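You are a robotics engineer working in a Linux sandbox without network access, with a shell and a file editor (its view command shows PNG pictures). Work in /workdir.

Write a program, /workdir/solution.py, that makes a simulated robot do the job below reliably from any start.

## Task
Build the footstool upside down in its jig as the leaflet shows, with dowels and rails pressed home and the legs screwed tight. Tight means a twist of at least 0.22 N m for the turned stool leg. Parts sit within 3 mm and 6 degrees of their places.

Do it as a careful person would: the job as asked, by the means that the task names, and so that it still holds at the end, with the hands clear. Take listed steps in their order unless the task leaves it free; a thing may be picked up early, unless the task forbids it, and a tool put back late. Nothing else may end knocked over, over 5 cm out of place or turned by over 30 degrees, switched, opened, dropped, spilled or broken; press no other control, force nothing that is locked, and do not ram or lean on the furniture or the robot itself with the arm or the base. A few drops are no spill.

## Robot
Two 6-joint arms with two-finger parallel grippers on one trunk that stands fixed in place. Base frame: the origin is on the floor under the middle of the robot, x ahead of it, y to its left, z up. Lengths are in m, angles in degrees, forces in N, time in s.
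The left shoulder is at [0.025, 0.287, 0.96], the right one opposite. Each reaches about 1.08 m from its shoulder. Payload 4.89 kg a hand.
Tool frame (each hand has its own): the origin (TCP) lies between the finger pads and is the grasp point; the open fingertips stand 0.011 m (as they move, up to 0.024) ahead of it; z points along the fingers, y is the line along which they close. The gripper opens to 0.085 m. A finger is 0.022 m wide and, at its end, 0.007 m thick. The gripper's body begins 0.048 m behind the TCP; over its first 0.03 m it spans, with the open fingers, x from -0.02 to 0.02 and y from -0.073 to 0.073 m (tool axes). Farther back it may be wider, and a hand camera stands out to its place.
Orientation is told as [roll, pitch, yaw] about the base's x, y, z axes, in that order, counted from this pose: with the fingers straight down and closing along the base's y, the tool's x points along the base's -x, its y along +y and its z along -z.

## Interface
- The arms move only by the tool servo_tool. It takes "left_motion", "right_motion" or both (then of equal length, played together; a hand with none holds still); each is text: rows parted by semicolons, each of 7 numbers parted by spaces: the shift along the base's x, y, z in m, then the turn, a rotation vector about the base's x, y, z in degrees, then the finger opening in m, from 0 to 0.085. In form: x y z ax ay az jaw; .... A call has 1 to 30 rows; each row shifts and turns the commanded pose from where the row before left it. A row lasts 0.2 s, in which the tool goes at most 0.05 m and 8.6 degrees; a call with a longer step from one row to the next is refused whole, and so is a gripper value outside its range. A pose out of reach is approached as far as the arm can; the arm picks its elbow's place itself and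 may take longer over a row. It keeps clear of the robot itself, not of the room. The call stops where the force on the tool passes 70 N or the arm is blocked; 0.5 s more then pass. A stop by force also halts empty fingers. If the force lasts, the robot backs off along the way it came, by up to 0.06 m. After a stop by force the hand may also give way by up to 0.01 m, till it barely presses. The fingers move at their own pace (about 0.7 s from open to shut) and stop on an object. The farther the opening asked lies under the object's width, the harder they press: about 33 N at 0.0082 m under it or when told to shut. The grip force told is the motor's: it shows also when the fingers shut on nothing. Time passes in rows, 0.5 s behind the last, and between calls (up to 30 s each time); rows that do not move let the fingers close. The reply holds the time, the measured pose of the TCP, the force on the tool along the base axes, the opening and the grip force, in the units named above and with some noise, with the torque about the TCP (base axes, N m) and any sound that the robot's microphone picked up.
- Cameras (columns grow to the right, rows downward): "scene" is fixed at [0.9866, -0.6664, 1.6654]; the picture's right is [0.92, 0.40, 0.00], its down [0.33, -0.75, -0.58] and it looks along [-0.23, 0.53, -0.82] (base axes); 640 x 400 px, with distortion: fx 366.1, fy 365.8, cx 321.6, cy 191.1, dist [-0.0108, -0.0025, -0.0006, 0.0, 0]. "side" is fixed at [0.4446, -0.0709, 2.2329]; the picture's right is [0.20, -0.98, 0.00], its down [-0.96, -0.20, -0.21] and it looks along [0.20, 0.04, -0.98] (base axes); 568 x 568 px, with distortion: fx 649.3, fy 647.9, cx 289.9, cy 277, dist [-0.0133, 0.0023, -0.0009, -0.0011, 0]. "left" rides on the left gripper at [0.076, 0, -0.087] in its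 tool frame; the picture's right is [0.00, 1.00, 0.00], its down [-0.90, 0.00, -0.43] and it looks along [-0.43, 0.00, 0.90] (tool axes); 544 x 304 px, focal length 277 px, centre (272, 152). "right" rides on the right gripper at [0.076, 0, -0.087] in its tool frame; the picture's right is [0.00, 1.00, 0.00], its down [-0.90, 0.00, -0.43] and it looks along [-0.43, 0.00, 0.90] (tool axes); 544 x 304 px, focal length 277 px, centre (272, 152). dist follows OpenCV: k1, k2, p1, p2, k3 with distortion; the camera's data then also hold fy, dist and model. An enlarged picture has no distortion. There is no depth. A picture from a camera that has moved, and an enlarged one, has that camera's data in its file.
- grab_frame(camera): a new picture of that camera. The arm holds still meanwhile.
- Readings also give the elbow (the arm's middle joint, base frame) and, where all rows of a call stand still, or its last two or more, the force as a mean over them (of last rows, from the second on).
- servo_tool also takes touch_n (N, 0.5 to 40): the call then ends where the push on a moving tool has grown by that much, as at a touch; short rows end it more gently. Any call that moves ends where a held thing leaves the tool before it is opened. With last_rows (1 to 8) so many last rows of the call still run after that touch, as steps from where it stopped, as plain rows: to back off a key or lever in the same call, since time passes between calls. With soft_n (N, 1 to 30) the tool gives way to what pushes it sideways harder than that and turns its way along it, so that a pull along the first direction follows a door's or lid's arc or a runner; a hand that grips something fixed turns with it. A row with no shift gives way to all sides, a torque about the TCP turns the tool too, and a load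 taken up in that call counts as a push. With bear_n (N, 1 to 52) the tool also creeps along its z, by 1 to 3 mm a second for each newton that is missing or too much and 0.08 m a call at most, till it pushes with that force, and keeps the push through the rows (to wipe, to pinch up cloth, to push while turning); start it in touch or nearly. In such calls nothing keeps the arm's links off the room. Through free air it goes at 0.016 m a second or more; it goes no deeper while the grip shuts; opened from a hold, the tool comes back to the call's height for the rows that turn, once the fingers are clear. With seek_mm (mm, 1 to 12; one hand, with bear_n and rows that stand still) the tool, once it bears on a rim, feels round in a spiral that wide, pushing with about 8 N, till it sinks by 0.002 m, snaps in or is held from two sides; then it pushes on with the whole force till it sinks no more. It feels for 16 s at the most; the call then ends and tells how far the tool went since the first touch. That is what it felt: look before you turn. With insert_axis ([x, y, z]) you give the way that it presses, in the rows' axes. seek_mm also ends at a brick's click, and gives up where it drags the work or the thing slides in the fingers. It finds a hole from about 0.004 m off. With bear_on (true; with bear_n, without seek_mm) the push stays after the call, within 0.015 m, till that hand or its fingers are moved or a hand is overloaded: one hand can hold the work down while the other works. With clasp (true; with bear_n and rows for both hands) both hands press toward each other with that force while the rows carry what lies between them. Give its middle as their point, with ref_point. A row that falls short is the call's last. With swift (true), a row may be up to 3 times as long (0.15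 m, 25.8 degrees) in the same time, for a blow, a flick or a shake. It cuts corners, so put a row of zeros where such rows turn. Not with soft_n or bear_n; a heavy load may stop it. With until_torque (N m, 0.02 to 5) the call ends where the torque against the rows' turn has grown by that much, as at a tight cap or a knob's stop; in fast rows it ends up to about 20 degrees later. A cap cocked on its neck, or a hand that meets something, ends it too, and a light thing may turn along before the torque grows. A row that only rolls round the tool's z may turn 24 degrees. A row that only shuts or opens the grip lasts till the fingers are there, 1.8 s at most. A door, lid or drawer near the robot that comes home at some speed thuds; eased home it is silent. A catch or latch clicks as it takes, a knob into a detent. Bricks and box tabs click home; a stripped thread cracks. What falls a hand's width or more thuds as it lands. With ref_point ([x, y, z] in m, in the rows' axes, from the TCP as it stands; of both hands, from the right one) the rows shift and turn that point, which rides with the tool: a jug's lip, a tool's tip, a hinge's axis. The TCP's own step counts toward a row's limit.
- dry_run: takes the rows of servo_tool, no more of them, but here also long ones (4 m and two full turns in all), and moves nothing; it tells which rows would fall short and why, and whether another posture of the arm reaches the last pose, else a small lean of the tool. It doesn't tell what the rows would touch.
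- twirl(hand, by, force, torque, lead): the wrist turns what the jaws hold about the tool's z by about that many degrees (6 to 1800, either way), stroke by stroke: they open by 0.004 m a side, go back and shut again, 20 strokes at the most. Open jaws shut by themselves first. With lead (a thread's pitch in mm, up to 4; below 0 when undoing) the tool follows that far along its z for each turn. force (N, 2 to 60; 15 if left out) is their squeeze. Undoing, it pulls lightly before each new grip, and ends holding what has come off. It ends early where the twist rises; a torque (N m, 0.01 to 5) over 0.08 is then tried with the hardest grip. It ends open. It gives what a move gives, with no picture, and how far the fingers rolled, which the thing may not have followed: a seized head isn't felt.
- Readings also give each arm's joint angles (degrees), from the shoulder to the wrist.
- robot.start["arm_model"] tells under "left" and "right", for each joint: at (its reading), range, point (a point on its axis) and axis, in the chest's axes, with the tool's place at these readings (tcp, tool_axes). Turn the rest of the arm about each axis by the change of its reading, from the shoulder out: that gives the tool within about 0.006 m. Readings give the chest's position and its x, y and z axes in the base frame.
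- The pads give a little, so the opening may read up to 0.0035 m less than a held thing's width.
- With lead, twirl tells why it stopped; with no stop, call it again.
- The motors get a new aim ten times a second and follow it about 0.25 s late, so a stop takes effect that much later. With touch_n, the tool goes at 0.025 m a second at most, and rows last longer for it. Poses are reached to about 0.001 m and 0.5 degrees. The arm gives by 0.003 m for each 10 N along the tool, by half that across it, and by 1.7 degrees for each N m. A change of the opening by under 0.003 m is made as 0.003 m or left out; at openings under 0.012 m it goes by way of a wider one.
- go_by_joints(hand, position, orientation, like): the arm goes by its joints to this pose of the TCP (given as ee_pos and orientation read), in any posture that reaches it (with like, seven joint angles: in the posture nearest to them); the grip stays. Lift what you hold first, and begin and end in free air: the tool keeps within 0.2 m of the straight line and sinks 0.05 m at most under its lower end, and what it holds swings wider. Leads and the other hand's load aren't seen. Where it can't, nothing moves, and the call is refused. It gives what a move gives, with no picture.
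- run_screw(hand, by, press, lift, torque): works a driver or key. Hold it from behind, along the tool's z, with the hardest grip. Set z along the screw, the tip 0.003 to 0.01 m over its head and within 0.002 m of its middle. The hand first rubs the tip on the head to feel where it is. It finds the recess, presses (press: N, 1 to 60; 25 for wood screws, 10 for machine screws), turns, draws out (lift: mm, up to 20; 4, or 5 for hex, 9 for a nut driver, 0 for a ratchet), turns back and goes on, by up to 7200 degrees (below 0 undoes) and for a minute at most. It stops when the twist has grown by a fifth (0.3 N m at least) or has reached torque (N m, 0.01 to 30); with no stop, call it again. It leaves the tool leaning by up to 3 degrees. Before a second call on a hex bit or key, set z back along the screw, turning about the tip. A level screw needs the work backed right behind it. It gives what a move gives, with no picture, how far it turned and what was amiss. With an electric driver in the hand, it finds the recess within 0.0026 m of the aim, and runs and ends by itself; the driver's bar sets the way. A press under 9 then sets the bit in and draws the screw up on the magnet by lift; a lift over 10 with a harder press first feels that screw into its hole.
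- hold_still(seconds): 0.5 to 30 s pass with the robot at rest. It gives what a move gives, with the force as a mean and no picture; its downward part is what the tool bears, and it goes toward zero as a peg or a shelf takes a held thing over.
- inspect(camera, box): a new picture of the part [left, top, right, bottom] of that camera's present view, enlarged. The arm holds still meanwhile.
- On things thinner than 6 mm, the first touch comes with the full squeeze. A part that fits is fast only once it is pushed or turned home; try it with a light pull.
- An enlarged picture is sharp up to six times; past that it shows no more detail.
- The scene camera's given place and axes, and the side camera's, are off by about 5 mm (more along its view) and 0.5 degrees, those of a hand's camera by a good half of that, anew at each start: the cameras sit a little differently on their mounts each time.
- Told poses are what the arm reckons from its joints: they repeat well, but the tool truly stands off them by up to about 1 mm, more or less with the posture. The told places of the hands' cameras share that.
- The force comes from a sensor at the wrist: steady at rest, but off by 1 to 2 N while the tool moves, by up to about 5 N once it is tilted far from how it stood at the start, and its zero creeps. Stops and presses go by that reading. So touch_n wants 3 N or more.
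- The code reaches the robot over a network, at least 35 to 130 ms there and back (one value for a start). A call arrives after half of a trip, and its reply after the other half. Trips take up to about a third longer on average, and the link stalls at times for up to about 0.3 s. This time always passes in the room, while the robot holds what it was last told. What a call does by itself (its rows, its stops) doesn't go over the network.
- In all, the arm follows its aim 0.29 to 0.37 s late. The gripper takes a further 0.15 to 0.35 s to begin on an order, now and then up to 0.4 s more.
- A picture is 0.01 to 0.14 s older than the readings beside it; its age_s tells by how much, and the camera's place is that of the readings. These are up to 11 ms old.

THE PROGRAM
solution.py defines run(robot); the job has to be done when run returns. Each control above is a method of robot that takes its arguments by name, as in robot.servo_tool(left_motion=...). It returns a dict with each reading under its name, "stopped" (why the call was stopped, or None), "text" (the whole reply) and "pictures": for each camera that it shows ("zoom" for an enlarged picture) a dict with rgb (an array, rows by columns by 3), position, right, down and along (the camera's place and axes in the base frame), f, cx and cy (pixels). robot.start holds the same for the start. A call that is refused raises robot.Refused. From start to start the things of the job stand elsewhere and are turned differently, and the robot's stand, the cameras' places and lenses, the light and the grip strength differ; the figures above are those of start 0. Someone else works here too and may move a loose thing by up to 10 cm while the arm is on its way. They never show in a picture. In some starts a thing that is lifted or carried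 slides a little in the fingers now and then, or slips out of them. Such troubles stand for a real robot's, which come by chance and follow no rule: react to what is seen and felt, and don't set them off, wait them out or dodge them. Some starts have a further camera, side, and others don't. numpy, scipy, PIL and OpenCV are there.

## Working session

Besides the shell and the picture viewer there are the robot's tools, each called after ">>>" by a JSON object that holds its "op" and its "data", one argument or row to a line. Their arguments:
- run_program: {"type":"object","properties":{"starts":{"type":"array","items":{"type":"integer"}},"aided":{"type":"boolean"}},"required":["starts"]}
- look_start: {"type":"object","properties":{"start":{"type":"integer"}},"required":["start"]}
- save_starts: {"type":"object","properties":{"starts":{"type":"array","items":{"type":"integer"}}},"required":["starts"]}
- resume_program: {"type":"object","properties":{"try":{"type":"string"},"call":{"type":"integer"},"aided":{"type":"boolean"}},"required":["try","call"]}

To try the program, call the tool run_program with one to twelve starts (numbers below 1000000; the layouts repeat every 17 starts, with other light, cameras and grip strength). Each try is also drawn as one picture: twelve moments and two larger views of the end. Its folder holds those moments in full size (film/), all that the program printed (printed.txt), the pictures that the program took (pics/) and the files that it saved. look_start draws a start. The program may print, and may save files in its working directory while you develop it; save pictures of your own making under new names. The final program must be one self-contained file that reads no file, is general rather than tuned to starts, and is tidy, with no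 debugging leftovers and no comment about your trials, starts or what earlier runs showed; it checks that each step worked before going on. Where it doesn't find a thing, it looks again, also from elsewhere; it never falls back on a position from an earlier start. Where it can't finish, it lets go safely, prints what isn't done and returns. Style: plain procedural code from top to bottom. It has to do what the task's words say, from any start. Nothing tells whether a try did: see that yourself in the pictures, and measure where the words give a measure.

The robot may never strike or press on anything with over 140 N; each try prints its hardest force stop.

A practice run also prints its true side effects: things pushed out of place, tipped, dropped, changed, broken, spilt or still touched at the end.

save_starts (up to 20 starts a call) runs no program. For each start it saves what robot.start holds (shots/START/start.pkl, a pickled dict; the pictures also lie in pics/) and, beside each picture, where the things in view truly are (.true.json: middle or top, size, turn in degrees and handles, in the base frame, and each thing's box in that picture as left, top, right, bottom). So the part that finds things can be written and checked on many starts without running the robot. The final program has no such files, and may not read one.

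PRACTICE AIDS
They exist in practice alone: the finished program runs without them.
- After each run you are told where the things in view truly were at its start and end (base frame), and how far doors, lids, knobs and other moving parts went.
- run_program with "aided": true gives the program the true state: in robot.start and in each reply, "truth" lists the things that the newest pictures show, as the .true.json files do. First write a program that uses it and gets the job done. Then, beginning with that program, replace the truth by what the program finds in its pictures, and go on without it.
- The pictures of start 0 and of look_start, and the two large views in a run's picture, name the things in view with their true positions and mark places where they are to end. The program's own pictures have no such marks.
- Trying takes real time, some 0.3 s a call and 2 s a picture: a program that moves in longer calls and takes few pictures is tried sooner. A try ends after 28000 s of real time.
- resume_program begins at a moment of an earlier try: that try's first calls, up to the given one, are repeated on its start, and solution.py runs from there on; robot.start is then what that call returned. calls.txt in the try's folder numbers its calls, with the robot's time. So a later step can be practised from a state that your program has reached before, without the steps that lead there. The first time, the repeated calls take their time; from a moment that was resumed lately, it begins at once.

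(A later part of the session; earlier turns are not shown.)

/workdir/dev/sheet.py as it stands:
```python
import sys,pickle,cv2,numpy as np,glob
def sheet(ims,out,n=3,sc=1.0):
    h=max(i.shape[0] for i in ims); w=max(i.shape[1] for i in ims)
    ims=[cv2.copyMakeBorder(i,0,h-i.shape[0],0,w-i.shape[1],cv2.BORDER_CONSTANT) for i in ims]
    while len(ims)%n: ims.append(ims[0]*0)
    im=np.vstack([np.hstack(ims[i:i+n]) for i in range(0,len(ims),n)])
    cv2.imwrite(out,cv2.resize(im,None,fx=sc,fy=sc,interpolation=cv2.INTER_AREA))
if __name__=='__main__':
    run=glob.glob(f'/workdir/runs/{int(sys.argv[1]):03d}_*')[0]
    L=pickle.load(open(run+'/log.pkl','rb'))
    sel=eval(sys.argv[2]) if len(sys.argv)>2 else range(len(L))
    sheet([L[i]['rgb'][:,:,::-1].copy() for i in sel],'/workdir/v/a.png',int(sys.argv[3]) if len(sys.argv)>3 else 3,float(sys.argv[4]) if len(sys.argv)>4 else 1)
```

```bash
cd /workdir; cat src/55_stock.py src/60_planning.py
```

```text
# ---------------------------------------------------------------- keeping the model of the bench true

LANES = (-0.48, -0.27, -0.06, 0.2, 0.48)
ROWS = ((0.52, 0.74, -0.04), (0.76, 0.74, 0.06), (0.74, 0.96, -0.06), (0.97, 0.96, 0.04))
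OTHER_LANES = (-0.64, -0.38, -0.16, 0.08, 0.34, 0.64)
OTHER_ROWS = ((0.45, 0.66, 0.04), (0.88, 0.74, -0.04), (0.84, 1.08, 0.04))


def relocate(group, motion):
    for thing in group:
        thing.pose = motion @ thing.pose


def steady(part):
    """Takes the noise out of the pose of a part that stands or lies level on the bench or the seat."""
    axis = part.pose[:3, 2]
    level_axis = np.sign(axis[2]) * UP if abs(axis[2]) > 0.7 else unit(axis * (1, 1, 0))
    level = turned(part.pose, np.degrees(np.cross(axis, level_axis)), part.pose[:3, 3])
    if length(apply(level, part.shape.corners) - apply(part.pose, part.shape.corners)).max() < 0.0022:
        part.pose = level
    for ground in (job.bench_z, job.bench_z + SEAT_THICKNESS):
        if abs(bottom_of(part) - ground) < 0.002:
            part.pose = shifted(part.pose, (ground - bottom_of(part)) * UP)


def follow_seat(views):
    """Moves the model of the stool to where the views show it, as the seat has some play in the jig."""
    spread = (0.002, 0.002, 1e-6, 1e-4, 1e-4, 0.4)
    relocate(stool(), best_motion(stool(), views, job.things, spread, REACHES, job.seat.pose).motion)


def height_in(place, views, part=None):
    """How high over its place the views show a part that is engaged there; None if they show none."""
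    goal, found = job.seat.pose @ place.local, []
    probe = part or new_thing(place.kind, goal)
    believed = probe.pose
    for height in np.arange(0.001, HANDLING[place.kind].engaged + 0.004, 0.004):
        probe.pose = shifted(goal, height * UP)
        found.append(fit(probe, views, (0.0005, 0.0005, 0.003, 1, 1, 0.5), REACHES[1:]))
    probe.pose = believed
    best = max(found, key=lambda thing: thing.score + 0.3 * thing.firmness)
    offsets = apply(best.pose, best.shape.corners) - apply(goal, best.shape.corners)
    lowest = best.shape.corners[:, 2] < best.shape.corners[:, 2].min() + 0.002
    if best.score < 0.42 or length(offsets[lowest, :2].mean(axis=0)) > 0.002 or not is_upright(best):
        return None
    return offsets[:, 2].mean() + np.ptp(offsets[:, 2]) / 4


def take_stock(views, area, thorough):
    """Brings the model up to date with new views: what is still there, what has gone and what is new."""
    follow_seat(views)
    for thing in loose(*RESTS):
        found = fit(thing, views, UPRIGHT if thing.kind in PARTS else LEVEL)
        if found.score < (0.42 if found.evidence > 100 else -0.2):
            job.things = without(job.things, thing, *thing.fittings)
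        elif found.evidence > 100:
            relocate([thing] + thing.fittings, found.pose @ inverse(thing.pose))
    for place in open_places():
        goal = job.seat.pose @ place.local
        if sum(in_view(view, new_thing(place.kind, goal)) for view in views) >= 3:
            job.things, place.part = without(job.things, place.part), None
            height = height_in(place, views) if missing(place.kind) else None
            if height is not None:
                place.part = new_thing(place.kind, shifted(goal, height * UP))
                job.things.append(place.part)
    identify(views, area, thorough)
    for part in loose():
        steady(part)
    job.just_looked = True


def open_places():
    """The places that are still to be done in the leaflet's present step."""
    to_do = [place for place in job.places if not place.done]
    return [place for place in to_do if place.kind == to_do[0].kind]


def look_again(spot):
    """Looks round a spot, and then farther afield for as long as a part is missing."""
    spot = np.append(np.clip(spot[:2], (job.bench_front + 0.05, -0.6), (1.05, 0.6)), job.bench_z)
    lanes = sorted(LANES, key=lambda y: abs(y - spot[1]))
    near = length(grid(*map(np.arange, MAP_SIZE)) * CELL + MAP_CORNER - spot[:2]).reshape(MAP_SIZE) < 0.2
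    views = look_round(spot, 0.32, [min(HANDS, key=lambda hand: length(BASE[hand] - spot))])
    take_stock(views, near, False)
    for some, rows, thorough in ((lanes[:2], ROWS, False), (lanes[2:], ROWS, True), (OTHER_LANES, OTHER_ROWS, True)):
        if any(map(missing, PARTS)):
            views += sweep(sorted(some), rows)
            take_stock(views, job.inset > 0, thorough)


def survey():
    """Finds the bench and the seat, calibrates the cameras on the seat, and finds all the other things."""
    views = []
    for lanes, rows in ((LANES, ROWS), (OTHER_LANES, OTHER_ROWS)):
        views += sweep(lanes, rows)
        find_bench(views)
        levels = functools.lru_cache(None)(lambda z: level_map(views, z))
        for seat_thing in candidates("seat", RESTS["seat"], (0,), False, views, levels, job.inset > 0, 1)[:1]:
            calibrate(seat_thing, views)
            job.seat = seat_thing if fit(seat_thing, views, LEVEL).score > 0.4 else None
        if job.seat:
            break
    else:
        raise Trouble("the seat is not to be seen", None)
    job.things, job.bench_z = with_fittings(job.seat), job.seat.pose[2, 3] - SEAT_THICKNESS
    identify(views, job.inset > 0, True)
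    views += look_round(job.seat.pose[:3, 3], 0.24)
    before = job.seat.pose
    calibrate(job.seat, views)
    job.seat.pose = pose(job.seat.pose[:3, 3], turn_between(np.eye(4), job.seat.pose) * UP)
    relocate(job.seat.fittings, job.seat.pose @ inverse(before))
    job.bench_z = job.seat.pose[2, 3] - SEAT_THICKNESS
    take_stock(views, job.inset > 0, True)
    if any(map(missing, PARTS)):
        take_stock(views + sweep(OTHER_LANES, OTHER_ROWS), job.inset > 0, True)


def has_changed(view, spot):
    """Whether a view shows, near a spot, bare bench in place of a part or wood in place of the bench."""
    if any(bench_share(part, [view]) > 0.35 for part in loose() if distance(part, spot) < 0.15):
        return True
    camera, wood = camera_pose(view), view.masks[::3, ::3, 2] > 0
    pixels = 3 * np.argwhere(wood)[:, ::-1]
    rays = np.column_stack([(pixels - view.centre) / view.focal, np.ones(len(pixels))]) @ camera[:3, :3].T
    points = camera[:3, 3] + rays * (camera[2, 3] - job.bench_z) / np.maximum(-rays[:, 2:], 0.01)
    stray = np.zeros(wood.shape, dtype=np.uint8)
    stray[wood] = ((length(points - spot) < 0.15) & (job.inset[tuple(cells(points).T)] > 0.02)
                   & ~hidden(points, camera[:3, 3], job.things))
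    return cv2.erode(stray, np.ones((4, 4))).sum() > 3


# ---------------------------------------------------------------- choosing grips

JAW_ROOM = 0.008


def grip_pose(tilt, aside, below, roll, width):
    """The tool leaning toward -x, with its fingertips' middle that far along x from a point and below it."""
    return (pose((aside, 0, -below), (0, -tilt, 0)) @ pose(turn=(0, 0, roll)) @ FINGERS_DOWN
            @ pose((0, 0, -fingertip(width))))


def make_grips(top, width, ways, leans=(0,), for_fitting=True):
    """Grips from a frame on a part's top, closing along its y, for ways of (cost, tilt, aside, below) in mm.

    With a lean, the tool takes the part that much askew, and the part turns to the pads as they shut."""
    grips = []
    for cost, tilt, aside, below in ways:
        pads = top @ pose((aside / 1000, 0, -below / 2000))
        for roll, lean in grid((0, 180), leans):
            grips.append(SimpleNamespace(
                cost=cost + 0.3 * (roll == 0 and tilt > 0) + abs(lean) / 4, width=width, for_fitting=for_fitting,
                pose=top @ grip_pose(tilt, aside / 1000, below / 1000, roll, width),
                askew=pads @ pose(turn=(lean, 0, 0)) @ inverse(pads),
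                opening=width + JAW_ROOM + below / 1000 * np.sin(np.radians(abs(lean)))))
    return grips


def dowel_grips():
    """Grips that put enough of the pads on a dowel; the deep ones only serve to shift one that is lying."""
    ways = []
    for tilt, aside, below in grid((0, 15, 30, 45, 60), (-4.5, -2, 0, 3, 6), (4, 7, 10, 13)):
        axis = np.column_stack([np.zeros((60, 2)), -np.arange(60) / 2000])
        across, _, ahead = apply(inverse(grip_pose(tilt, aside / 1000, below / 1000, 0, 0.01)), axis).T
        covered = np.sum((np.abs(across) < 0.011) & (ahead < fingertip(0.01))) / 2
        if covered > 5.5:
            ways.append((tilt / 22 + abs(aside) / 8 + 0.3 * max(12 - covered, 0), tilt, aside, below))
    deep = [(4, tilt, 3.3 - 11 * np.cos(np.radians(tilt)), below) for tilt, below in grid((45, 60, 90), (15, 22, 28))]
    return make_grips(pose(0.015 * UP), 0.01, ways) + make_grips(pose(0.015 * UP), 0.01, deep, for_fitting=False)


def rail_grips():
    ways = [(tilt / 20 + abs(aside) / 25 + 2 * (below < 10), tilt, aside, below)
            for tilt, aside, below in grid((0, 15, 30, 45), (0, -25, 25, -50), (18, 8))]
    return make_grips(pose(RAIL_HEIGHT / 2 * UP), 0.02, ways, (0, 12, -12, 20, -20))


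def block_grips():
    """Grips across the block's parallel faces and, to fetch it nearer, across a slanted face and a corner."""
    ways = [(0, 0, 0, 12), (0.7, 15, 0, 12), (1.5, 30, 0, 11), (2.5, 45, 0, 10), (2, 0, 0, 7), (4, 60, 0, 12)]
    grips = []
    for side in (0, 180):
        grips += make_grips(pose((0, 0.0033, BLOCK_HEIGHT / 2), (0, 0, side)), 0.035, ways, (0, 12, -12))
        for mirror in (1, -1):
            top = pose((-0.0175 * mirror, 0.0033, BLOCK_HEIGHT / 2), (0, 0, side - 45 * mirror))
            grips += make_grips(top, 0.06, [(2 + tilt / 20, tilt, 2, 17) for tilt in (15, 30, 45, 55, 65)], (0, 8, -8), False)
    return grips


def leg_grips():
    """Grips on the leg's foot and, for one that is lying, near its middle."""
    ways = [(0, 0, 0, 30), (0.6, 15, 0, 30), (1.3, 30, 0, 24), (2.2, 45, 4, 22), (2.6, 60, 6, 60), (2.6, 75, 8, 70),
            (3, 90, 10, 70), (3.5, 90, 5, 70), (4, 60, 6, 18), (4.5, 90, 8, 12)]
    top = pose(LEG_LENGTH / 2 * UP)
    return make_grips(top, 0.032, ways) + make_grips(top, 0.032, [(4, 115, 6, 80), (5, 135, 4, 80)], for_fitting=False)


def handling(places, spins, grips, meets, engaged, touch):
    """How a kind of part is fitted. Its places are in the seat's frame, and spins turn it into a pose that is
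    just the same. It meets its mate, and may be let go, at these heights; touch is the push to lower it by."""
    return SimpleNamespace(places=places, spins=np.array(spins), grips=sorted(grips, key=lambda grip: grip.cost),
                           meets=meets, engaged=engaged, touch=touch)


ROUND = [pose(turn=(0, 0, yaw)) for yaw in range(0, 360, 15)]
OVER = pose(turn=(0, 180, 0))
HANDLING = {
    "dowel": handling([pose((x, y, DOWEL_HEIGHT - 0.015)) for x, y in HOLES],
                      ROUND + [spin @ OVER for spin in ROUND], dowel_grips(), 0.0125, 0.007, 7),
    "long rail": handling([pose((x, 0, RAIL_HEIGHT / 2), (0, 0, 90)) for x in (0.10, -0.10)],
                          ROUND[::12], rail_grips(), DOWEL_HEIGHT, 0.012, 12),
    "short rail": handling([pose((0, y, RAIL_HEIGHT / 2)) for y in (0.13, -0.13)],
                           ROUND[::12], rail_grips(), RAIL_HEIGHT, 0.012, 12),
    "block": handling([pose((x, y, BLOCK_HEIGHT / 2), (0, 0, np.degrees(np.arctan2(-np.sign(x), np.sign(y)))))
                       for x, y in STUDS], [np.eye(4), OVER], block_grips(), STUD_HEIGHT, 0.024, 8),
    "leg": handling([pose((x, y, BLOCK_HEIGHT + LEG_LENGTH / 2)) for x, y in STUDS],
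                    ROUND, leg_grips(), STUD_HEIGHT - BLOCK_HEIGHT, 0.008, 8),
}


def backed(tools, by):
    """Tool poses drawn back along the fingers."""
    return tools @ pose((0, 0, -by))


def stances(hand, ways, opening, things):
    """Ways are rows of stacks of tool poses. For each column: the joints at its first pose, and what it
    costs to go through all its poses, which is infinite where one is out of reach or not clear."""
    joints, reached = solve_arm(hand, np.array(ways))
    bend, roll = np.degrees(joints[..., 2].min(axis=0)), np.degrees(joints[..., 5])
    able = reached.all(axis=0) & (bend > 15) & (np.abs(roll).max(axis=0) < 165) & (np.ptp(roll, axis=0) < 60)
    gaps = np.full(len(able), 0.03)
    for row in joints:
        if able.any():
            gaps[able] = np.minimum(gaps[able], arm_clearance(hand, row[able], opening, things, other_arm=False))
            able &= gaps > 0.0008
    cost = 500 * np.maximum(0.006 - gaps, 0) + 30 * (0.03 - gaps) + np.maximum(35 - bend, 0) / 15
    return joints[0], np.where(able, cost + 0.5 * np.abs(joints[0, :, 4] - np.pi / 2), np.inf)


def way_in(hand, tools):
    """The poses by which a hand comes to a grip, backward from there; in the last one it stands off to look."""
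    inward = unit((BASE[hand] - tools[..., :3, 3]) * (1, 1, 0))
    return [shifted(backed(tools, back), aside * inward)
            for back, aside in ((0, 0), (0.012, 0), (0.03, 0), (0.055, 0.01), (0.08, 0.02))]


def pick_stances(hand, part, grip):
    """The stances for taking a part by a grip, one for each of its spins. They are kept for one step."""
    if (hand, id(grip)) not in part.stances:
        tools = part.pose @ HANDLING[part.kind].spins @ grip.askew @ grip.pose
        ways = way_in(hand, tools) + [shifted(tools, 0.02 * UP)]
        part.stances[hand, id(grip)] = stances(hand, ways, grip.opening, without(job.things, part))
    return part.stances[hand, id(grip)]


def place_stances(hand, kind, goal, heights, grip):
    """The stances for bringing a part down through these heights over a goal, one for each of its spins."""
    ways = [shifted(goal @ HANDLING[kind].spins @ grip.pose, height * UP) for height in heights]
    return stances(hand, ways + [backed(ways[-1], by) for by in (0.02, 0.05)], grip.width + JAW_ROOM, job.things)


def lies_free(part, others):
    """Whether a part can be lifted without lifting one of the other things."""
    lifted = apply(np.array([shifted(part.pose, rise * UP) for rise in (0, 0.008, 0.016, 0.03)]), part.shape.core)
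    gaps = clearance(lifted, 0.0, others)
    return gaps[1:].min() > min(gaps[0], 0) - 0.002


def plan_carry(parts, goal, heights, grips):
    """The cheapest way to take one of the parts to a goal by one of the grips, or None."""
    kind, options = parts[0].kind, []
    spins, parts = HANDLING[kind].spins, [part for part in parts if lies_free(part, without(job.things, part))]
    for grip in grips:
        if options and grip.cost + 0.8 > min(option.cost for option in options):
            break
        for hand in HANDS:
            if not solve_arm(hand, goal @ spins @ grip.pose)[1].any():
                continue
            takeable = [part for part in parts if pick_stances(hand, part, grip)[1].min() < np.inf]
            ends, end_costs = place_stances(hand, kind, goal, heights, grip) if takeable else (None, None)
            for part in takeable:
                starts, start_costs = pick_stances(hand, part, grip)
                costs = grip.cost + start_costs[:, None] + end_costs + 0.3 * length(starts[:, None] - ends)
                costs += sum(3 if old is grip else 1.5 for old in part.tried)
                a, b = np.unravel_index(costs.argmin(), costs.shape)
                if costs[a, b] < np.inf:
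                    options.append(SimpleNamespace(cost=costs[a, b], hand=hand, part=part, grip=grip,
                                                   spin=spins[a], goal=goal @ spins[b], end=ends[b]))
    for plan in sorted(options, key=lambda option: option.cost)[:4]:
        grip = plan.grip
        start = solve_arm(plan.hand, shifted(plan.part.pose @ plan.spin @ grip.askew @ grip.pose, 0.02 * UP))[0]
        if find_path(plan.hand, start, plan.end, grip.width, without(job.things, plan.part),
                     load_of(plan.part, grip.pose), other_arm=False):
            return plan
    return None


def has_room(kind, frame, things):
    return clearance(apply(frame, SHAPES[kind].core)[None], 0.0, things)[0] > 0.01


def plan_fitting(parts, place):
    """The cheapest way to take one of the parts straight to its place, or None."""
    rules, goal = HANDLING[place.kind], job.seat.pose @ place.local
    heights = (rules.meets + 0.025, rules.meets + 0.012, rules.meets, rules.engaged - 0.002)
    grips = [grip for grip in rules.grips if grip.for_fitting]
    return plan_carry(parts, goal, heights, grips) if has_room(place.kind, goal, loose()) else None


def resting(kind, point, lying=False):
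    """The poses in which a part can stand, or lie, on a point."""
    turns = ROUND[:1] if len(SHAPES[kind].profile) else ROUND[::2]
    if lying:
        turns = [spin @ pose(turn=RESTS[kind][1][0]) for spin in ROUND[::3]]
    return [shifted(turn, point - bottom_of(new_thing(kind, turn)) * UP) for turn in turns]


def plan_resting(parts, frame):
    """The cheapest way to put one of the parts down in a pose, or None."""
    if not has_room(parts[0].kind, frame, without(job.things, job.seat)):
        return None
    return plan_carry(parts, frame, (0.025, 0.012, 0), HANDLING[parts[0].kind].grips)


def can_be_taken(part):
    return lies_free(part, without(job.things, part)) and any(
        pick_stances(hand, part, grip)[1].min() < np.inf for grip in HANDLING[part.kind].grips for hand in HANDS)


def blockers(part):
    """The loose parts that lie on a part, or in the way of the best grip that it would have without them."""
    others, options = without(loose(), part), []
    on_top = [other for other in others if not lies_free(part, [other])]
    for grip in HANDLING[part.kind].grips:
        for hand in HANDS:
            ways = np.array(way_in(hand, part.pose @ HANDLING[part.kind].spins @ grip.askew @ grip.pose))
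            costs = grip.cost + stances(hand, ways, grip.opening, without(job.things, *loose()))[1]
            options.append((costs.min(), hand, grip.opening, solve_arm(hand, ways[:, costs.argmin()])[0]))
    cost, hand, opening, joints = min(options, key=lambda option: option[0])
    gaps = [arm_clearance(hand, joints, opening, things, other_arm=False).min()
            for things in [[]] + [[other] for other in others]]
    return on_top + [other for other, gap in zip(others, gaps[1:]) if gap < min(gaps[0], 0.003) and cost < np.inf]


def free_points(kind, liking, count):
    """The points of the bench that are liked best among those with room for a part."""
    room = cv2.distanceTransform(np.uint8(height_map(job.things) == 0), cv2.DIST_L2, 5) * CELL
    points = grid(np.arange(0.5, 1.1, 0.03), np.arange(-0.7, 0.7, 0.03), [job.bench_z])
    room = np.minimum(room, job.inset - 0.02)[tuple(cells(points).T)] - SHAPES[kind].radius
    likings, best = np.where(room > 0.015, liking(points) + 2 * np.minimum(room, 0.06), -np.inf), []
    while len(best) < count and likings.max() > -np.inf:
        best.append(points[likings.argmax()])
        likings[length(points - best[-1]) < 0.05] = -np.inf
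    return best


def plan_regrip(parts, place):
    """A way to stand one of the parts down where either hand can take it on to its place, or None."""
    on_seat = apply(job.seat.pose, [(0, 0, 0), (-0.03, 0, 0), (0, -0.05, 0), (0, 0.05, 0)])
    on_bench = free_points(place.kind, lambda points: -length(points - on_seat[1] + (0.2, 0, 0)), 6)
    for point in (*on_seat, *on_bench):
        options = []
        for frame in resting(place.kind, point):
            plan = plan_resting(parts, frame)
            onward = plan and plan_fitting([new_thing(place.kind, frame)], place)
            if onward:
                options.append((plan.cost + onward.cost, plan))
        if options:
            return min(options, key=lambda pair: pair[0])[1]
    return None


def plan_aside(part, keep_clear):
    """A way to put a part down well away from some things, or None."""
    def liking(points):
        away = np.min([distance(thing, points) for thing in keep_clear], axis=0)
        far = np.min([length(points - BASE[hand]) for hand in HANDS], axis=0)
        return 3 * np.minimum(away, 0.15) - 0.5 * length(points - part.pose[:3, 3]) - 4 * np.maximum(far - 0.8, 0)

    for lying in (False, True)[:1 + (len(part.shape.profile) > 0)]:
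        for point in free_points(part.kind, liking, 5):
            plans = list(filter(None, (plan_resting([part], frame) for frame in resting(part.kind, point, lying))))
            if plans:
                return min(plans, key=lambda plan: plan.cost)
    return None


def plan_push(points, part):
    """The hand and the tool's pose for pushing down on one of the points with shut fingertips."""
    options = []
    for hand in HANDS:
        for tilt in (0, 15, 30, 45):
            edge = 0.011 * np.sign(tilt) * np.array([np.cos(np.radians(tilt)), -np.sin(np.radians(tilt))])
            tools = np.array([pose(point) @ spin @ grip_pose(tilt, *edge, roll, 0.0)
                              for point in points for spin in ROUND for roll in (0, 180)])
            joints, costs = stances(hand, [shifted(tools, rise * UP) for rise in (0.025, 0.012, 0)], 0.0,
                                    without(job.things, part))
            costs += tilt / 15 + 0.5 * length(joints - joints_now(hand))
            options.append((costs.min(), hand, tools[costs.argmin()]))
    cost, hand, tool = min(options, key=lambda option: option[0])
    if cost == np.inf:
        raise Trouble(f"the {part.kind} cannot be reached for pressing", points[0])
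    return hand, tool


def plan_strokes(leg, goal):
    """The hand, and the tool's poses along the longest clockwise stroke round a leg, for screwing it on."""
    options = []
    for hand in HANDS:
        for tilt, below in ((0, 0.03), (10, 0.03), (20, 0.03), (30, 0.024), (40, 0.02)):
            for roll in (0, 180):
                grip = shifted(grip_pose(tilt, 0, below, roll, 0.03), (LEG_LENGTH / 2 + 0.003) * UP)
                tools = np.array([goal @ pose(turn=(0, 0, yaw)) @ grip for yaw in range(0, -360, -8)])
                joints, costs = stances(hand, [tools, backed(tools, 0.05)], 0.05, without(job.things, leg))
                for first in range(len(tools)):
                    run = (first + np.arange(29)) % len(tools)
                    smooth = np.append(True, np.abs(np.diff(joints[run], axis=0)).max(axis=1) < 0.5)
                    run = run[np.logical_and.accumulate(smooth & (costs[run] < 3))]
                    if len(run) > 4:
                        options.append((40 / len(run) + tilt / 30 + costs[run].max()
                                        + 0.1 * length(joints[first] - joints_now(hand)), hand, tools[run]))
    if not options:
        raise Trouble("a leg cannot be reached for turning", goal[:3, 3])
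    return min(options, key=lambda option: option[0])[1:]
```

```bash
cd /workdir; cat src/70_handling.py src/80_run.py; cat dev/lib.py
```

```text
# ---------------------------------------------------------------- picking up and putting down

def approach(hand, tool):
    """Goes in along the fingers to a pose, and stops if something is in the way."""
    for targets in (way_in(hand, tool)[2:0:-1], [tool]):
        stopped = send(hand, steps_through([tool_now(hand), *targets], 0.005) + still(1), touch_n=5)
        if stopped and length(tool_now(hand)[:3, 3] - tool[:3, 3]) > 0.003:
            raise Trouble("the fingers met something on the way", tool[:3, 3])


def grip_firmly(hand, kind, width):
    """Shuts the fingers and checks that what they hold is about as wide as it should be."""
    opening = job.opening[hand]
    set_opening(hand, 0.0)
    if abs(job.reading[hand + "_grip_width"] - width) > 0.003 + 0.1 * width:
        set_opening(hand, opening)
        raise Trouble(f"the fingers did not close on the {kind}", tool_now(hand)[:3, 3])


def pick(plan):
    """Takes a last look at a part from close by, grips it and lifts it a little."""
    hand, part, grip = plan.hand, plan.part, plan.grip
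    part.tried.append(grip)
    part.pose, spot = part.pose @ plan.spin, part.pose[:3, 3]
    job.opening[hand] = grip.opening
    travel(hand, way_in(hand, part.pose @ grip.askew @ grip.pose)[-1], 0.03)
    view, just_looked, job.just_looked = look(hand), job.just_looked, False
    found = fit(part, [view], (0.003, 0.003, 0.0003, 0.5, 0.5, 3))
    if found.score < (0.25 if just_looked else 0.4):
        raise Trouble(f"the {part.kind} is not where it was", spot)
    part.pose = found.pose
    if not just_looked and has_changed(view, spot):
        raise Trouble("something has been moved", spot)
    approach(hand, part.pose @ grip.askew @ grip.pose)
    grip_firmly(hand, part.kind, grip.width)
    job.hold = SimpleNamespace(hand=hand, part=part, grip=inverse(part.pose @ grip.askew) @ tool_now(hand),
                               width=job.reading[hand + "_grip_width"], origin=part.pose @ grip.askew)
    move(hand, shifted(tool_now(hand), 0.02 * UP), 0.007)


def release(hand):
    """Opens the fingers and draws them back."""
    job.hold, width = None, job.hold.width
    set_opening(hand, width + JAW_ROOM + 0.001)
    move(hand, backed(tool_now(hand), 0.05), 0.015)


def lower(hand, tool, touch):
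    """Goes gently down to a pose, or till the push is that many newtons."""
    return move(hand, tool, max(0.001, length(tool[:3, 3] - tool_now(hand)[:3, 3]) / 28), touch_n=touch)


def put_down(goal):
    """Stands the held part down in a pose."""
    hand, part = job.hold.hand, job.hold.part
    travel(hand, shifted(goal, 0.025 * UP) @ job.hold.grip)
    move(hand, shifted(goal, 0.015 * UP) @ job.hold.grip)
    lower(hand, shifted(goal, -0.002 * UP) @ job.hold.grip, 4)
    release(hand)
    part.pose = goal


# ---------------------------------------------------------------- setting a part in its place

def sights(part, goal):
    """What the watching camera enlarges: the foot of a part over its place, or both ends of a rail."""
    reach = 0.7 * part.shape.corners[:, 0].max() if "rail" in part.kind else 0
    low = bottom_of(part) if part.kind == "leg" else part.pose[2, 3]
    height = 0.7 * low + 0.3 * bottom_of(new_thing(part.kind, goal)) - goal[2, 3]
    return shifted(goal, height * UP)[:3, 3] + np.unique([-reach, reach])[:, None] * goal[:3, 0]


def post_watcher(hand, part, goal):
    """Takes a hand's camera to where it has a clear side view of a part, across the other hand's fingers."""
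    target, tool = sights(part, goal).mean(axis=0), tool_now(OTHER[hand])
    points = apply(part.pose, part.shape.corners)
    points = points[points[:, 2] < points[:, 2].min() + 0.005][::3]
    points = np.vstack([points, points + 0.006 * UP, points - 0.01 * UP, sights(part, goal)])
    centres, radii = robot_balls(OTHER[hand])
    now = tool_now(hand) @ CAMERA
    eyes = [now[:3, 3]] if unit(target - now[:3, 3]) @ now[:3, 2] > 0.97 and length(target - now[:3, 3]) < 0.5 else []
    stays = len(eyes)
    eyes += [target + far * unit(out + slope * UP) for far in (0.27, 0.35, 0.44) for slope in (0.4, 0.6, 0.9)
             for out in circle(24) if length(target + far * out - BASE[hand]) < 1.0]
    costs = []
    for eye in eyes:
        rays, line = unit(points - eye), unit(eye - target)
        along = rays @ (centres - eye).T
        covered = (dot(centres - eye, centres - eye) - along ** 2 < radii ** 2) & (along < length(points - eye)[:, None])
        covered = covered.any(axis=1) | hidden(points, eye, without(job.things, part))
        costs.append(3 * covered.mean() - 1.5 * min(abs(line @ tool[:3, 1]), 0.7) + line[2]
                     + 2 * length(eye - target) + 0.5 * length(eye - now[:3, 3]))
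    if stays and costs[0] < min(costs) + 0.5:
        return True
    return aim_camera(hand, [eyes[k] for k in np.argsort(costs)[:80]], target)


def stool_views(hand, part, goal, watched):
    """Views of a part from the working hand and the watching one, both lined up on the rest of the stool."""
    sets = [[look(hand)]]
    follow_seat(sets[0])
    if watched:
        radius = 0.035 if part.kind == "dowel" else 0.055
        sets.append([look(OTHER[hand], point, radius) for point in sights(part, goal)])
    for views in sets:
        spread = (0.0015, 0.0015, 0.0015, 0.2, 0.2, 0.2)
        motion = best_motion(without(stool(), part), views, job.things, spread, REACHES, camera_pose(views[0])).motion
        for view in views:
            view.correction = inverse(motion)
    return sum(sets, [])


def find_in_hand(views):
    """Finds how the held part sits between the fingers, which may have let it slide or swing."""
    hold, tool = job.hold, tool_now(job.hold.hand)
    pads, believed, found = tool @ pose((0, 0, 0.015)), views[0].correction @ hold.part.pose, []
    for slide, swing in sorted(grid((0, 0.005, -0.005, 0.01), (0, 7, -7, 14, -14)).tolist(),
                               key=lambda start: abs(start[0]) * 1000 + abs(start[1])):
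        hold.part.pose = shifted(turned(believed, swing * pads[:3, 1], pads[:3, 3]), -slide * UP)
        found.append(fit(hold.part, views, (0.003, 0.0007, 0.003, 1, 5, 1), REACHES, pads))
        if found[-1].score > 0.6 and found[-1].firmness > 0.35:
            break
    best = max(found, key=lambda thing: thing.score + 0.5 * thing.firmness)
    hold.part.pose = best.pose if best.score > 0.35 else believed
    hold.grip = inverse(hold.part.pose) @ tool
    if best.score <= 0.35:
        raise Trouble(f"the {hold.part.kind} has turned in the fingers", tool[:3, 3])


def set_in(place, goal):
    """Lines the held part up over its place, lowers it, and lets go once it is seen to be engaged."""
    hand, part, rules = job.hold.hand, job.hold.part, HANDLING[place.kind]
    others, local = without(job.things, part), inverse(job.seat.pose) @ goal

    def part_at(height):
        return shifted(job.seat.pose @ local, height * UP)

    def tool_at(height):
        return part_at(height) @ job.hold.grip

    def part_height():
        return part.pose[2, 3] - part_at(0)[2, 3]

    travel(hand, tool_at(rules.meets + 0.025), 0.03)
    move(hand, tool_at(rules.meets + 0.015))
    watched = post_watcher(OTHER[hand], part, goal)
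    find_in_hand(stool_views(hand, part, part_at(0), watched))
    for attempt in range(4):
        for _ in range(3):
            joints, reached = solve_arm(hand, np.array([tool_at(rules.meets + 0.01), tool_at(rules.engaged)]))
            if not reached.all() or arm_clearance(hand, joints, job.hold.width, others).min() < 0:
                raise Trouble(f"the {part.kind} sits badly in the fingers", goal[:3, 3])
            move(hand, tool_at(rules.meets + 0.01), 0.01)
            move(hand, tool_at(rules.meets + 0.005), 0.002)
            find_in_hand(stool_views(hand, part, part_at(0), watched))
            off = apply(part.pose, part.shape.corners) - apply(part_at(part_height()), part.shape.corners)
            if length(off).max() < 0.0006 + 0.005 * part.shape.radius:
                break
        heights = np.arange(0, rules.engaged, 0.001)
        gaps = arm_clearance(hand, solve_arm(hand, np.array([tool_at(h) for h in heights]))[0], job.hold.width, others)
        floor = heights[gaps < 0.0015].max(initial=-0.002)
        move(hand, tool_at(rules.meets + 0.002), 0.001)
        lower(hand, tool_at(floor), rules.touch)
        if part_height() > rules.engaged and attempt:
            send(hand, still(3), bear_n=rules.touch + 3, seek_mm=3, insert_axis=[0, 0, -1])
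        if part_height() < rules.engaged + 0.001:
            height = height_in(place, stool_views(hand, part, part_at(0), watched), part)
            if height is not None and height < rules.engaged + 0.002:
                release(hand)
                place.part, part.pose = part, shifted(job.seat.pose @ place.local, height * UP)
                return
        move(hand, shifted(tool_now(hand), (rules.meets + 0.01 - part_height()) * UP), 0.005)
        find_in_hand(stool_views(hand, part, part_at(0), watched))
    raise Trouble(f"the {part.kind} does not go into its place", goal[:3, 3])


# ---------------------------------------------------------------- pressing and screwing home

def press(place, force):
    """Pushes a part down with shut fingertips; a block is pushed beside its stud."""
    spots = [(0.02, -0.012), (-0.02, -0.012), (0, -0.016)] if place.kind == "block" else [(0, 0)]
    top = place.part.shape.corners[:, 2].max()
    hand, tool = plan_push(apply(job.seat.pose @ place.local, [(x, y, top) for x, y in spots]), place.part)
    over = top_of(place.part) - (job.seat.pose @ place.local)[2, 3] - top
    job.opening[hand] = 0.0
    travel(hand, shifted(tool, (over + 0.015) * UP), 0.03)
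    move(hand, shifted(tool, (over + 0.004) * UP), 0.005)
    lower(hand, shifted(tool, -(0.004 + force / 2000) * UP), force)
    move(hand, shifted(tool, (over + 0.02) * UP), 0.007)
    return hand


def twist_now(hand):
    send(hand, still(4))
    return job.reading[hand + "_wrist_torque"][2]


def screw_tight(place):
    """Turns a leg clockwise, stroke by stroke, till the fingers twist it well beyond what counts as tight."""
    leg, seat_before = place.part, job.seat.pose
    hand, stroke = plan_strokes(leg, job.seat.pose @ place.local)
    job.opening[hand] = 0.05
    travel(hand, backed(stroke[0], 0.05), 0.06)
    follow_seat([look(hand)])
    stroke = job.seat.pose @ inverse(seat_before) @ stroke
    angles = np.arange(len(stroke)) * length(turn_between(stroke[0], stroke[1]))
    sinking = shifted(stroke, -(angles / 360 * THREAD_PITCH + np.minimum(angles / 60, 1) * 0.001)[:, None] * UP)
    approach(hand, stroke[0])
    for _ in range(int(7 * 360 / angles[-1]) + 2):
        grip_firmly(hand, "leg", 0.03)
        twist = 0.0
        if send(hand, steps_through([tool_now(hand), *sinking[1:]], swing=8.5), until_torque=TIGHT + 0.03):
            for _ in range(3):
                move(hand, turned(tool_now(hand), -2.5 * UP, leg.pose[:3, 3]))
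            twist = twist_now(hand)
        set_opening(hand, 0.04)
        if twist and twist - twist_now(hand) > TIGHT + 0.06:
            move(hand, backed(tool_now(hand), 0.05), 0.015)
            return hand
        reached = np.argmin([length(turn_between(tool, tool_now(hand))) for tool in stroke])
        send(hand, steps_through([tool_now(hand), *stroke[:reached + 1][::-1]], swing=8.5) + still(1))
    raise Trouble("the leg does not come tight", leg.pose[:3, 3])


def is_home(place, hand):
    """Looks whether a part is all the way down in its place."""
    goal, part = job.seat.pose @ place.local, place.part
    height = height_in(place, stool_views(hand, part, goal, post_watcher(OTHER[hand], part, goal)), part)
    if height is None:
        raise Trouble(f"the {place.kind} is not seen in its place", goal[:3, 3])
    part.pose = shifted(job.seat.pose @ place.local, (height if height > 0.0015 else 0) * UP)
    return height <= 0.0015


def finish(place, hand=None):
    """Brings a part that is engaged in its place all the way home; a block mostly slides there by itself."""
    if place.kind == "leg":
        place.done = is_home(place, screw_tight(place))
    else:
        place.done = place.kind == "block" and hand is not None and is_home(place, hand)
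        for force in {"dowel": (26, 35), "block": (12, 25)}.get(place.kind, (40, 40)):
            place.done = place.done or is_home(place, press(place, force))
    if not place.done:
        raise Trouble(f"the {place.kind} does not go home", place.part.pose[:3, 3])


# ---------------------------------------------------------------- the job

def carry_aside(plan):
    pick(plan)
    put_down(plan.goal)
    plan.part.tried = []


def stand_aside(things, keep_clear):
    """Puts the first of the things that can be moved in a free spot, and tells whether there was one."""
    for thing in filter(can_be_taken, things):
        plan = plan_aside(thing, [job.seat, thing, *keep_clear])
        if plan:
            carry_aside(plan)
            return True
    return False


def next_step():
    """Does the next thing that can be done; False if there is none."""
    places = open_places()
    for place in places:
        if place.part:
            finish(place)
            return True
    for part in loose():
        part.stances = {}
    parts = loose(places[0].kind)
    covers = [leg for leg in loose("leg") if not is_upright(leg) and bottom_of(leg) > job.bench_z + 0.005]
    for cover in sorted(covers, key=lambda leg: -top_of(leg)) if any(map(missing, PARTS)) else ():
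        spot = cover.pose[:3, 3]
        if stand_aside([cover], loose()):
            look_again(spot)
            return True
    if not parts:
        return False
    base = min(BASE.values(), key=lambda base: sum(length(part.pose[:3, 3] - base) for part in parts))
    places.sort(key=lambda place: -length((job.seat.pose @ place.local)[:3, 3] - base))
    for place in places:
        plan = plan_fitting(parts, place)
        if plan:
            pick(plan)
            set_in(place, plan.goal)
            finish(place, plan.hand)
            return True
    for place in places if any(map(can_be_taken, parts)) else ():
        plan = plan_regrip(parts, place)
        if plan:
            carry_aside(plan)
            return True
    return stand_aside(parts, []) or any(stand_aside(blockers(part), parts) for part in parts)


def clear_hands():
    """Puts a held part back, or else down where it is, and draws the hands out from among the parts."""
    if job.hold:
        hand = job.hold.hand
        try:
            move(hand, shifted(tool_now(hand), 0.02 * UP), 0.007)
            put_down(job.hold.origin)
        except Trouble:
            if job.hold:
                lower(hand, shifted(tool_now(hand), (job.bench_z - bottom_of(job.hold.part)) * UP), 4)
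                release(hand)
    for hand in HANDS:
        if arm_clearance(hand, [joints_now(hand)], job.opening[hand], job.things, other_arm=False)[0] < 0.012:
            move(hand, backed(tool_now(hand), 0.05), 0.005, touch_n=10)


def build():
    """Works through the leaflet's steps; after a step that went wrong it clears the hands and looks again."""
    spot, troubles = None, 0
    while open_places() and troubles < 30:
        try:
            if spot is not None:
                clear_hands()
                look_again(spot)
            spot = None
            if not next_step():
                troubles += 9
                raise Trouble(f"no {open_places()[0].kind} is to be had", job.seat.pose[:3, 3])
        except Trouble as trouble:
            print(f"Looking again: {trouble.args[0]}.")
            spot, troubles = trouble.args[1], troubles + 1


def run(robot):
    vars(job).update(
        robot=robot, reading=robot.start, plain=robot.start["pictures"], chance=np.random.default_rng(0),
        opening=dict.fromkeys(HANDS, OPEN), mount=dict.fromkeys(HANDS, np.eye(4)), bench_warmth=dict.fromkeys(HANDS, 0),
        bench_z=BENCH_HEIGHT, bench_front=MAP_CORNER[0], things=[], seat=None, hold=None,
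        places=[SimpleNamespace(kind=kind, local=local, part=None, done=False)
                for kind in PARTS for local in HANDLING[kind].places])
    for stage in (survey, build, clear_hands, lambda: park("left"), lambda: park("right")):
        try:
            if job.seat or stage is not build:
                stage()
        except (Trouble, robot.Refused) as trouble:
            print(f"Stopped: {trouble.args[0]}.")
    undone = [place.kind for place in job.places if not place.done]
    print("Not done: " + ", ".join(f"{undone.count(kind)} x {kind}" for kind in PARTS if kind in undone) + "."
          if undone else "The footstool is built.")
"""Loads src/*.py into this namespace for offline work."""
import glob,pickle,sys,time,os
import numpy as np, cv2
sys.path.insert(0,'/workdir/dev')
from sheet import sheet
_src=''.join(open(f).read() for f in sorted(glob.glob('/workdir/src/*.py')))
open('/tmp/all_src.py','w').write(_src)
exec(compile(_src,'/tmp/all_src.py','exec'),globals())
np.set_printoptions(precision=4,suppress=True,linewidth=160)
def rundir(n): return glob.glob(f'/workdir/runs/{int(n):03d}_*')[0]
def fresh_job():
    job.opening={h:OPEN for h in HANDS}; job.things=[]; job.hold=None; job.seat=None; job.chance=np.random.default_rng(0); job.places=[SimpleNamespace(kind=k,local=l,part=None,done=False) for k in PARTS for l in HANDLING[k].places]
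    job.bench_z=BENCH_HEIGHT; job.bench_front=0.45; job.mount={h:np.eye(4) for h in HANDS}; job.bench_warmth={h:-0.35 for h in HANDS}
def load_views(n):
    D=pickle.load(open(f'/workdir/data/s{n}.pkl' if isinstance(n,int) else n,'rb')); fresh_job(); V=[]
    for r in D['raw']:
        job.reading=r['reading']; v=read_picture(r['hand'],r['picture']); v.rgb=r['picture']['rgb']; v.reading=r['reading']; V.append(v)
    return V,D
def draw(view,things,sc=2,occl=None,col=(0,255,0)):
    im=cv2.resize(view.rgb[:,:,::-1],None,fx=sc,fy=sc,interpolation=cv2.INTER_CUBIC)
    for t in things:
        if not in_view(view,t): continue
        p,n=visible_outline(t,view,things if occl is None else occl)
        if not len(p): continue
        for q in (project(view,p)[0]+0.5)*sc-0.5: cv2.circle(im,tuple(np.int32(q*16+0.5).tolist()),10,col,-1,cv2.LINE_AA,4)
    return im
def ortho(view,z,img,x0=0.5,y0=-0.7,cell=0.0015,shape=(1040,540)):
    P=np.array([[view.focal,0,view.centre[0]],[0,view.focal,view.centre[1]],[0,0,1]])@inverse(camera_pose(view))[:3]
    H=P@np.array([[cell,0,x0],[0,cell,y0],[0,0,z],[0,0,1]])
    return cv2.warpPerspective(img,H,shape[::-1],flags=cv2.INTER_LINEAR|cv2.WARP_INVERSE_MAP)

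def truth(D):
    t=D['start']['truth']; return t['things'] if isinstance(t,dict) else t
```

View /workdir/start0/pics/000_side.png

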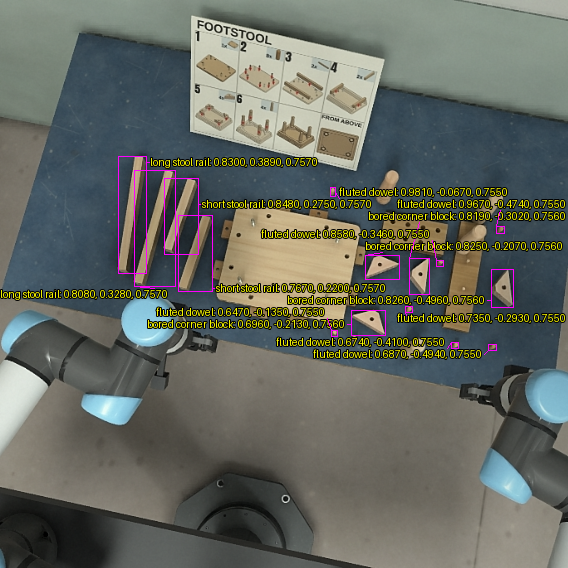

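```bash
cd /workdir; ls runs/012_start5 runs/012_start5/pics | head -40; head -c 1500 runs/012_start5/calls.txt; echo; tail -5 runs/012_start5/calls.txt | cut -c1-300; cat dev/sheet.py; python - <<'E'
import pickle
D=pickle.load(open('/workdir/data/s0.pkl','rb'))
print(D.keys()); print(D['start'].keys()); t=D['start']['truth']; print(type(t)); print(t if not isinstance(t,dict) else {k:(v[:2] if isinstance(v,list) else v) for k,v in t.items()})
E
```

```text
runs/012_start5:
calls.txt
film
film.png
pics
printed.txt
solution.py
views.pkl

runs/012_start5/pics:
000_left.json
000_left.png
000_right.json
000_right.png
000_scene.json
000_scene.png
000_side.json
000_side.png
004_left.json
004_left.png
006_left.json
006_left.png
009_left.json
009_left.png
011_left.json
011_left.png
014_left.json
014_left.png
016_left.json
016_left.png
019_left.json
019_left.png
021_left.json
021_left.png
024_left.json
024_left.png
027_left.json
027_left.png
029_left.json
029_left.png
1 2.9 s servo_tool
2 6.4 s servo_tool
3 6.5 s grab_frame
4 9.2 s servo_tool
5 9.3 s grab_frame
6 12.1 s servo_tool
7 12.1 s grab_frame
8 14.8 s servo_tool
9 14.9 s grab_frame
10 17.4 s servo_tool
11 17.5 s grab_frame
12 20.5 s servo_tool
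13 20.5 s grab_frame
14 24.1 s servo_tool
15 24.1 s grab_frame
16 26.9 s servo_tool
17 26.9 s grab_frame
18 29.6 s servo_tool
19 29.7 s grab_frame
20 35.9 s servo_tool
21 35.9 s grab_frame
22 38.4 s servo_tool
23 38.5 s grab_frame
24 41.2 s servo_tool
25 41.3 s grab_frame
26 47.9 s servo_tool
27 52.2 s servo_tool
28 52.2 s grab_frame
29 55.0 s servo_tool
30 55.0 s grab_frame
31 57.8 s servo_tool
32 57.8 s grab_frame
33 61.0 s servo_tool
34 61.0 s grab_frame
35 63.8 s servo_tool
36 63.8 s grab_frame
37 66.3 s servo_tool
38 66.4 s grab_frame
39 69.2 s servo_tool
40 69.2 s grab_frame
41 71.9 s servo_tool
42 72.0 s grab_frame
43 74.7 s servo_tool
44 74.8 s grab_frame
45 80.5 s servo_tool
46 80.6 s grab_frame
47 83.1 s servo_tool
48 83.2 s grab_frame
49 85.7 s servo_tool
50 85.8 s grab_frame

46 80.6 s grab_frame
47 83.1 s servo_tool
48 83.2 s grab_frame
49 85.7 s servo_tool
50 85.8 s grab_frame
import sys,pickle,cv2,numpy as np,glob
def sheet(ims,out,n=3,sc=1.0):
    h=max(i.shape[0] for i in ims); w=max(i.shape[1] for i in ims)
    ims=[cv2.copyMakeBorder(i,0,h-i.shape[0],0,w-i.shape[1],cv2.BORDER_CONSTANT) for i in ims]
    while len(ims)%n: ims.append(ims[0]*0)
    im=np.vstack([np.hstack(ims[i:i+n]) for i in range(0,len(ims),n)])
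    cv2.imwrite(out,cv2.resize(im,None,fx=sc,fy=sc,interpolation=cv2.INTER_AREA))
if __name__=='__main__':
    run=glob.glob(f'/workdir/runs/{int(sys.argv[1]):03d}_*')[0]
    L=pickle.load(open(run+'/log.pkl','rb'))
    sel=eval(sys.argv[2]) if len(sys.argv)>2 else range(len(L))
    sheet([L[i]['rgb'][:,:,::-1].copy() for i in sel],'/workdir/v/a.png',int(sys.argv[3]) if len(sys.argv)>3 else 3,float(sys.argv[4]) if len(sys.argv)>4 else 1)
dict_keys(['raw', 'start'])
dict_keys(['stopped', 'text', 't', 'left_ee_pos', 'left_orientation', 'left_force', 'left_wrist_torque', 'left_grip_width', 'left_grasp_force', 'left_joint angles', 'left_elbow', 'right_ee_pos', 'right_orientation', 'right_force', 'right_wrist_torque', 'right_grip_width', 'right_grasp_force', 'right_joint angles', 'right_elbow', 'chest position', 'chest axes', 'truth', 'pictures', 'arm_model'])
<class 'list'>
[{'name': 'bored corner block', 'centre': [0.696, -0.213, 0.756], 'size': [0.084, 0.035, 0.031], 'yaw': -109.0, 'tilt': 0, 'foot_top_z': [0.74, 0.771]}, {'name': 'bored corner block', 'centre': [0.826, -0.496, 0.756], 'size': [0.084, 0.035, 0.031], 'yaw': 15.0, 'tilt': 0, 'foot_top_z': [0.74, 0.771]}, {'name': 'bored corner block', 'centre': [0.825, -0.207, 0.756], 'size': [0.084, 0.035, 0.031], 'yaw': -57.0, 'tilt': 0, 'foot_top_z': [0.74, 0.771]}, {'name': 'bored corner block', 'centre': [0.819, -0.302, 0.756], 'size': [0.084, 0.035, 0.031], 'yaw': 3.0, 'tilt': 0, 'foot_top_z': [0.74, 0.771]}, {'name': 'fluted dowel', 'centre': [0.674, -0.41, 0.755], 'size': [0.01, 0.01, 0.03], 'yaw': 54.0, 'tilt': 0, 'foot_top_z': [0.74, 0.77]}, {'name': 'fluted dowel', 'centre': [0.647, -0.135, 0.755], 'size': [0.01, 0.01, 0.03], 'yaw': -28.0, 'tilt': 0, 'foot_top_z': [0.74, 0.77]}, {'name': 'fluted dowel', 'centre':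 [0.981, -0.067, 0.755], 'size': [0.01, 0.01, 0.03], 'yaw': 131.0, 'tilt': 0, 'foot_top_z': [0.74, 0.77]}, {'name': 'fluted dowel', 'centre': [0.643, -0.181, 0.755], 'size': [0.01, 0.01, 0.03], 'yaw': -101.0, 'tilt': 0, 'foot_top_z': [0.74, 0.77]}, {'name': 'fluted dowel', 'centre': [0.858, -0.346, 0.755], 'size': [0.01, 0.01, 0.03], 'yaw': 30.0, 'tilt': 0, 'foot_top_z': [0.74, 0.77]}, {'name': 'fluted dowel', 'centre': [0.967, -0.474, 0.755], 'size': [0.01, 0.01, 0.03], 'yaw': -118.0, 'tilt': 0, 'foot_top_z': [0.74, 0.77]}, {'name': 'fluted dowel', 'centre': [0.735, -0.293, 0.755], 'size': [0.01, 0.01, 0.03], 'yaw': -112.0, 'tilt': 0, 'foot_top_z': [0.74, 0.77]}, {'name': 'fluted dowel', 'centre': [0.687, -0.494, 0.755], 'size': [0.01, 0.01, 0.03], 'yaw': -7.0, 'tilt': 0, 'foot_top_z': [0.74, 0.77]}, {'name': 'long stool rail', 'centre': [0.83, 0.389, 0.757], 'size': [0.28, 0.02, 0.034], 'yaw': -174.0, 'tilt': 0, 'foot_top_z': [0.74, 0.774]}, {'name': 'long stool rail', 'centre': [0.808, 0.328, 0.757], 'size': [0.28, 0.02, 0.034], 'yaw': -1.0, 'tilt': 0, 'foot_top_z': [0.74, 0.774]}, {'name': 'short stool rail', 'centre': [0.767, 0.22, 0.757], 'size': [0.02, 0.179, 0.034], 'yaw': -95.0, 'tilt': 0, 'foot_top_z': [0.74, 0.774]}, {'name': 'short stool rail', 'centre': [0.848, 0.275, 0.757], 'size': [0.02, 0.179, 0.034], 'yaw': -95.0, 'tilt': 0, 'foot_top_z': [0.74, 0.774]}]
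```

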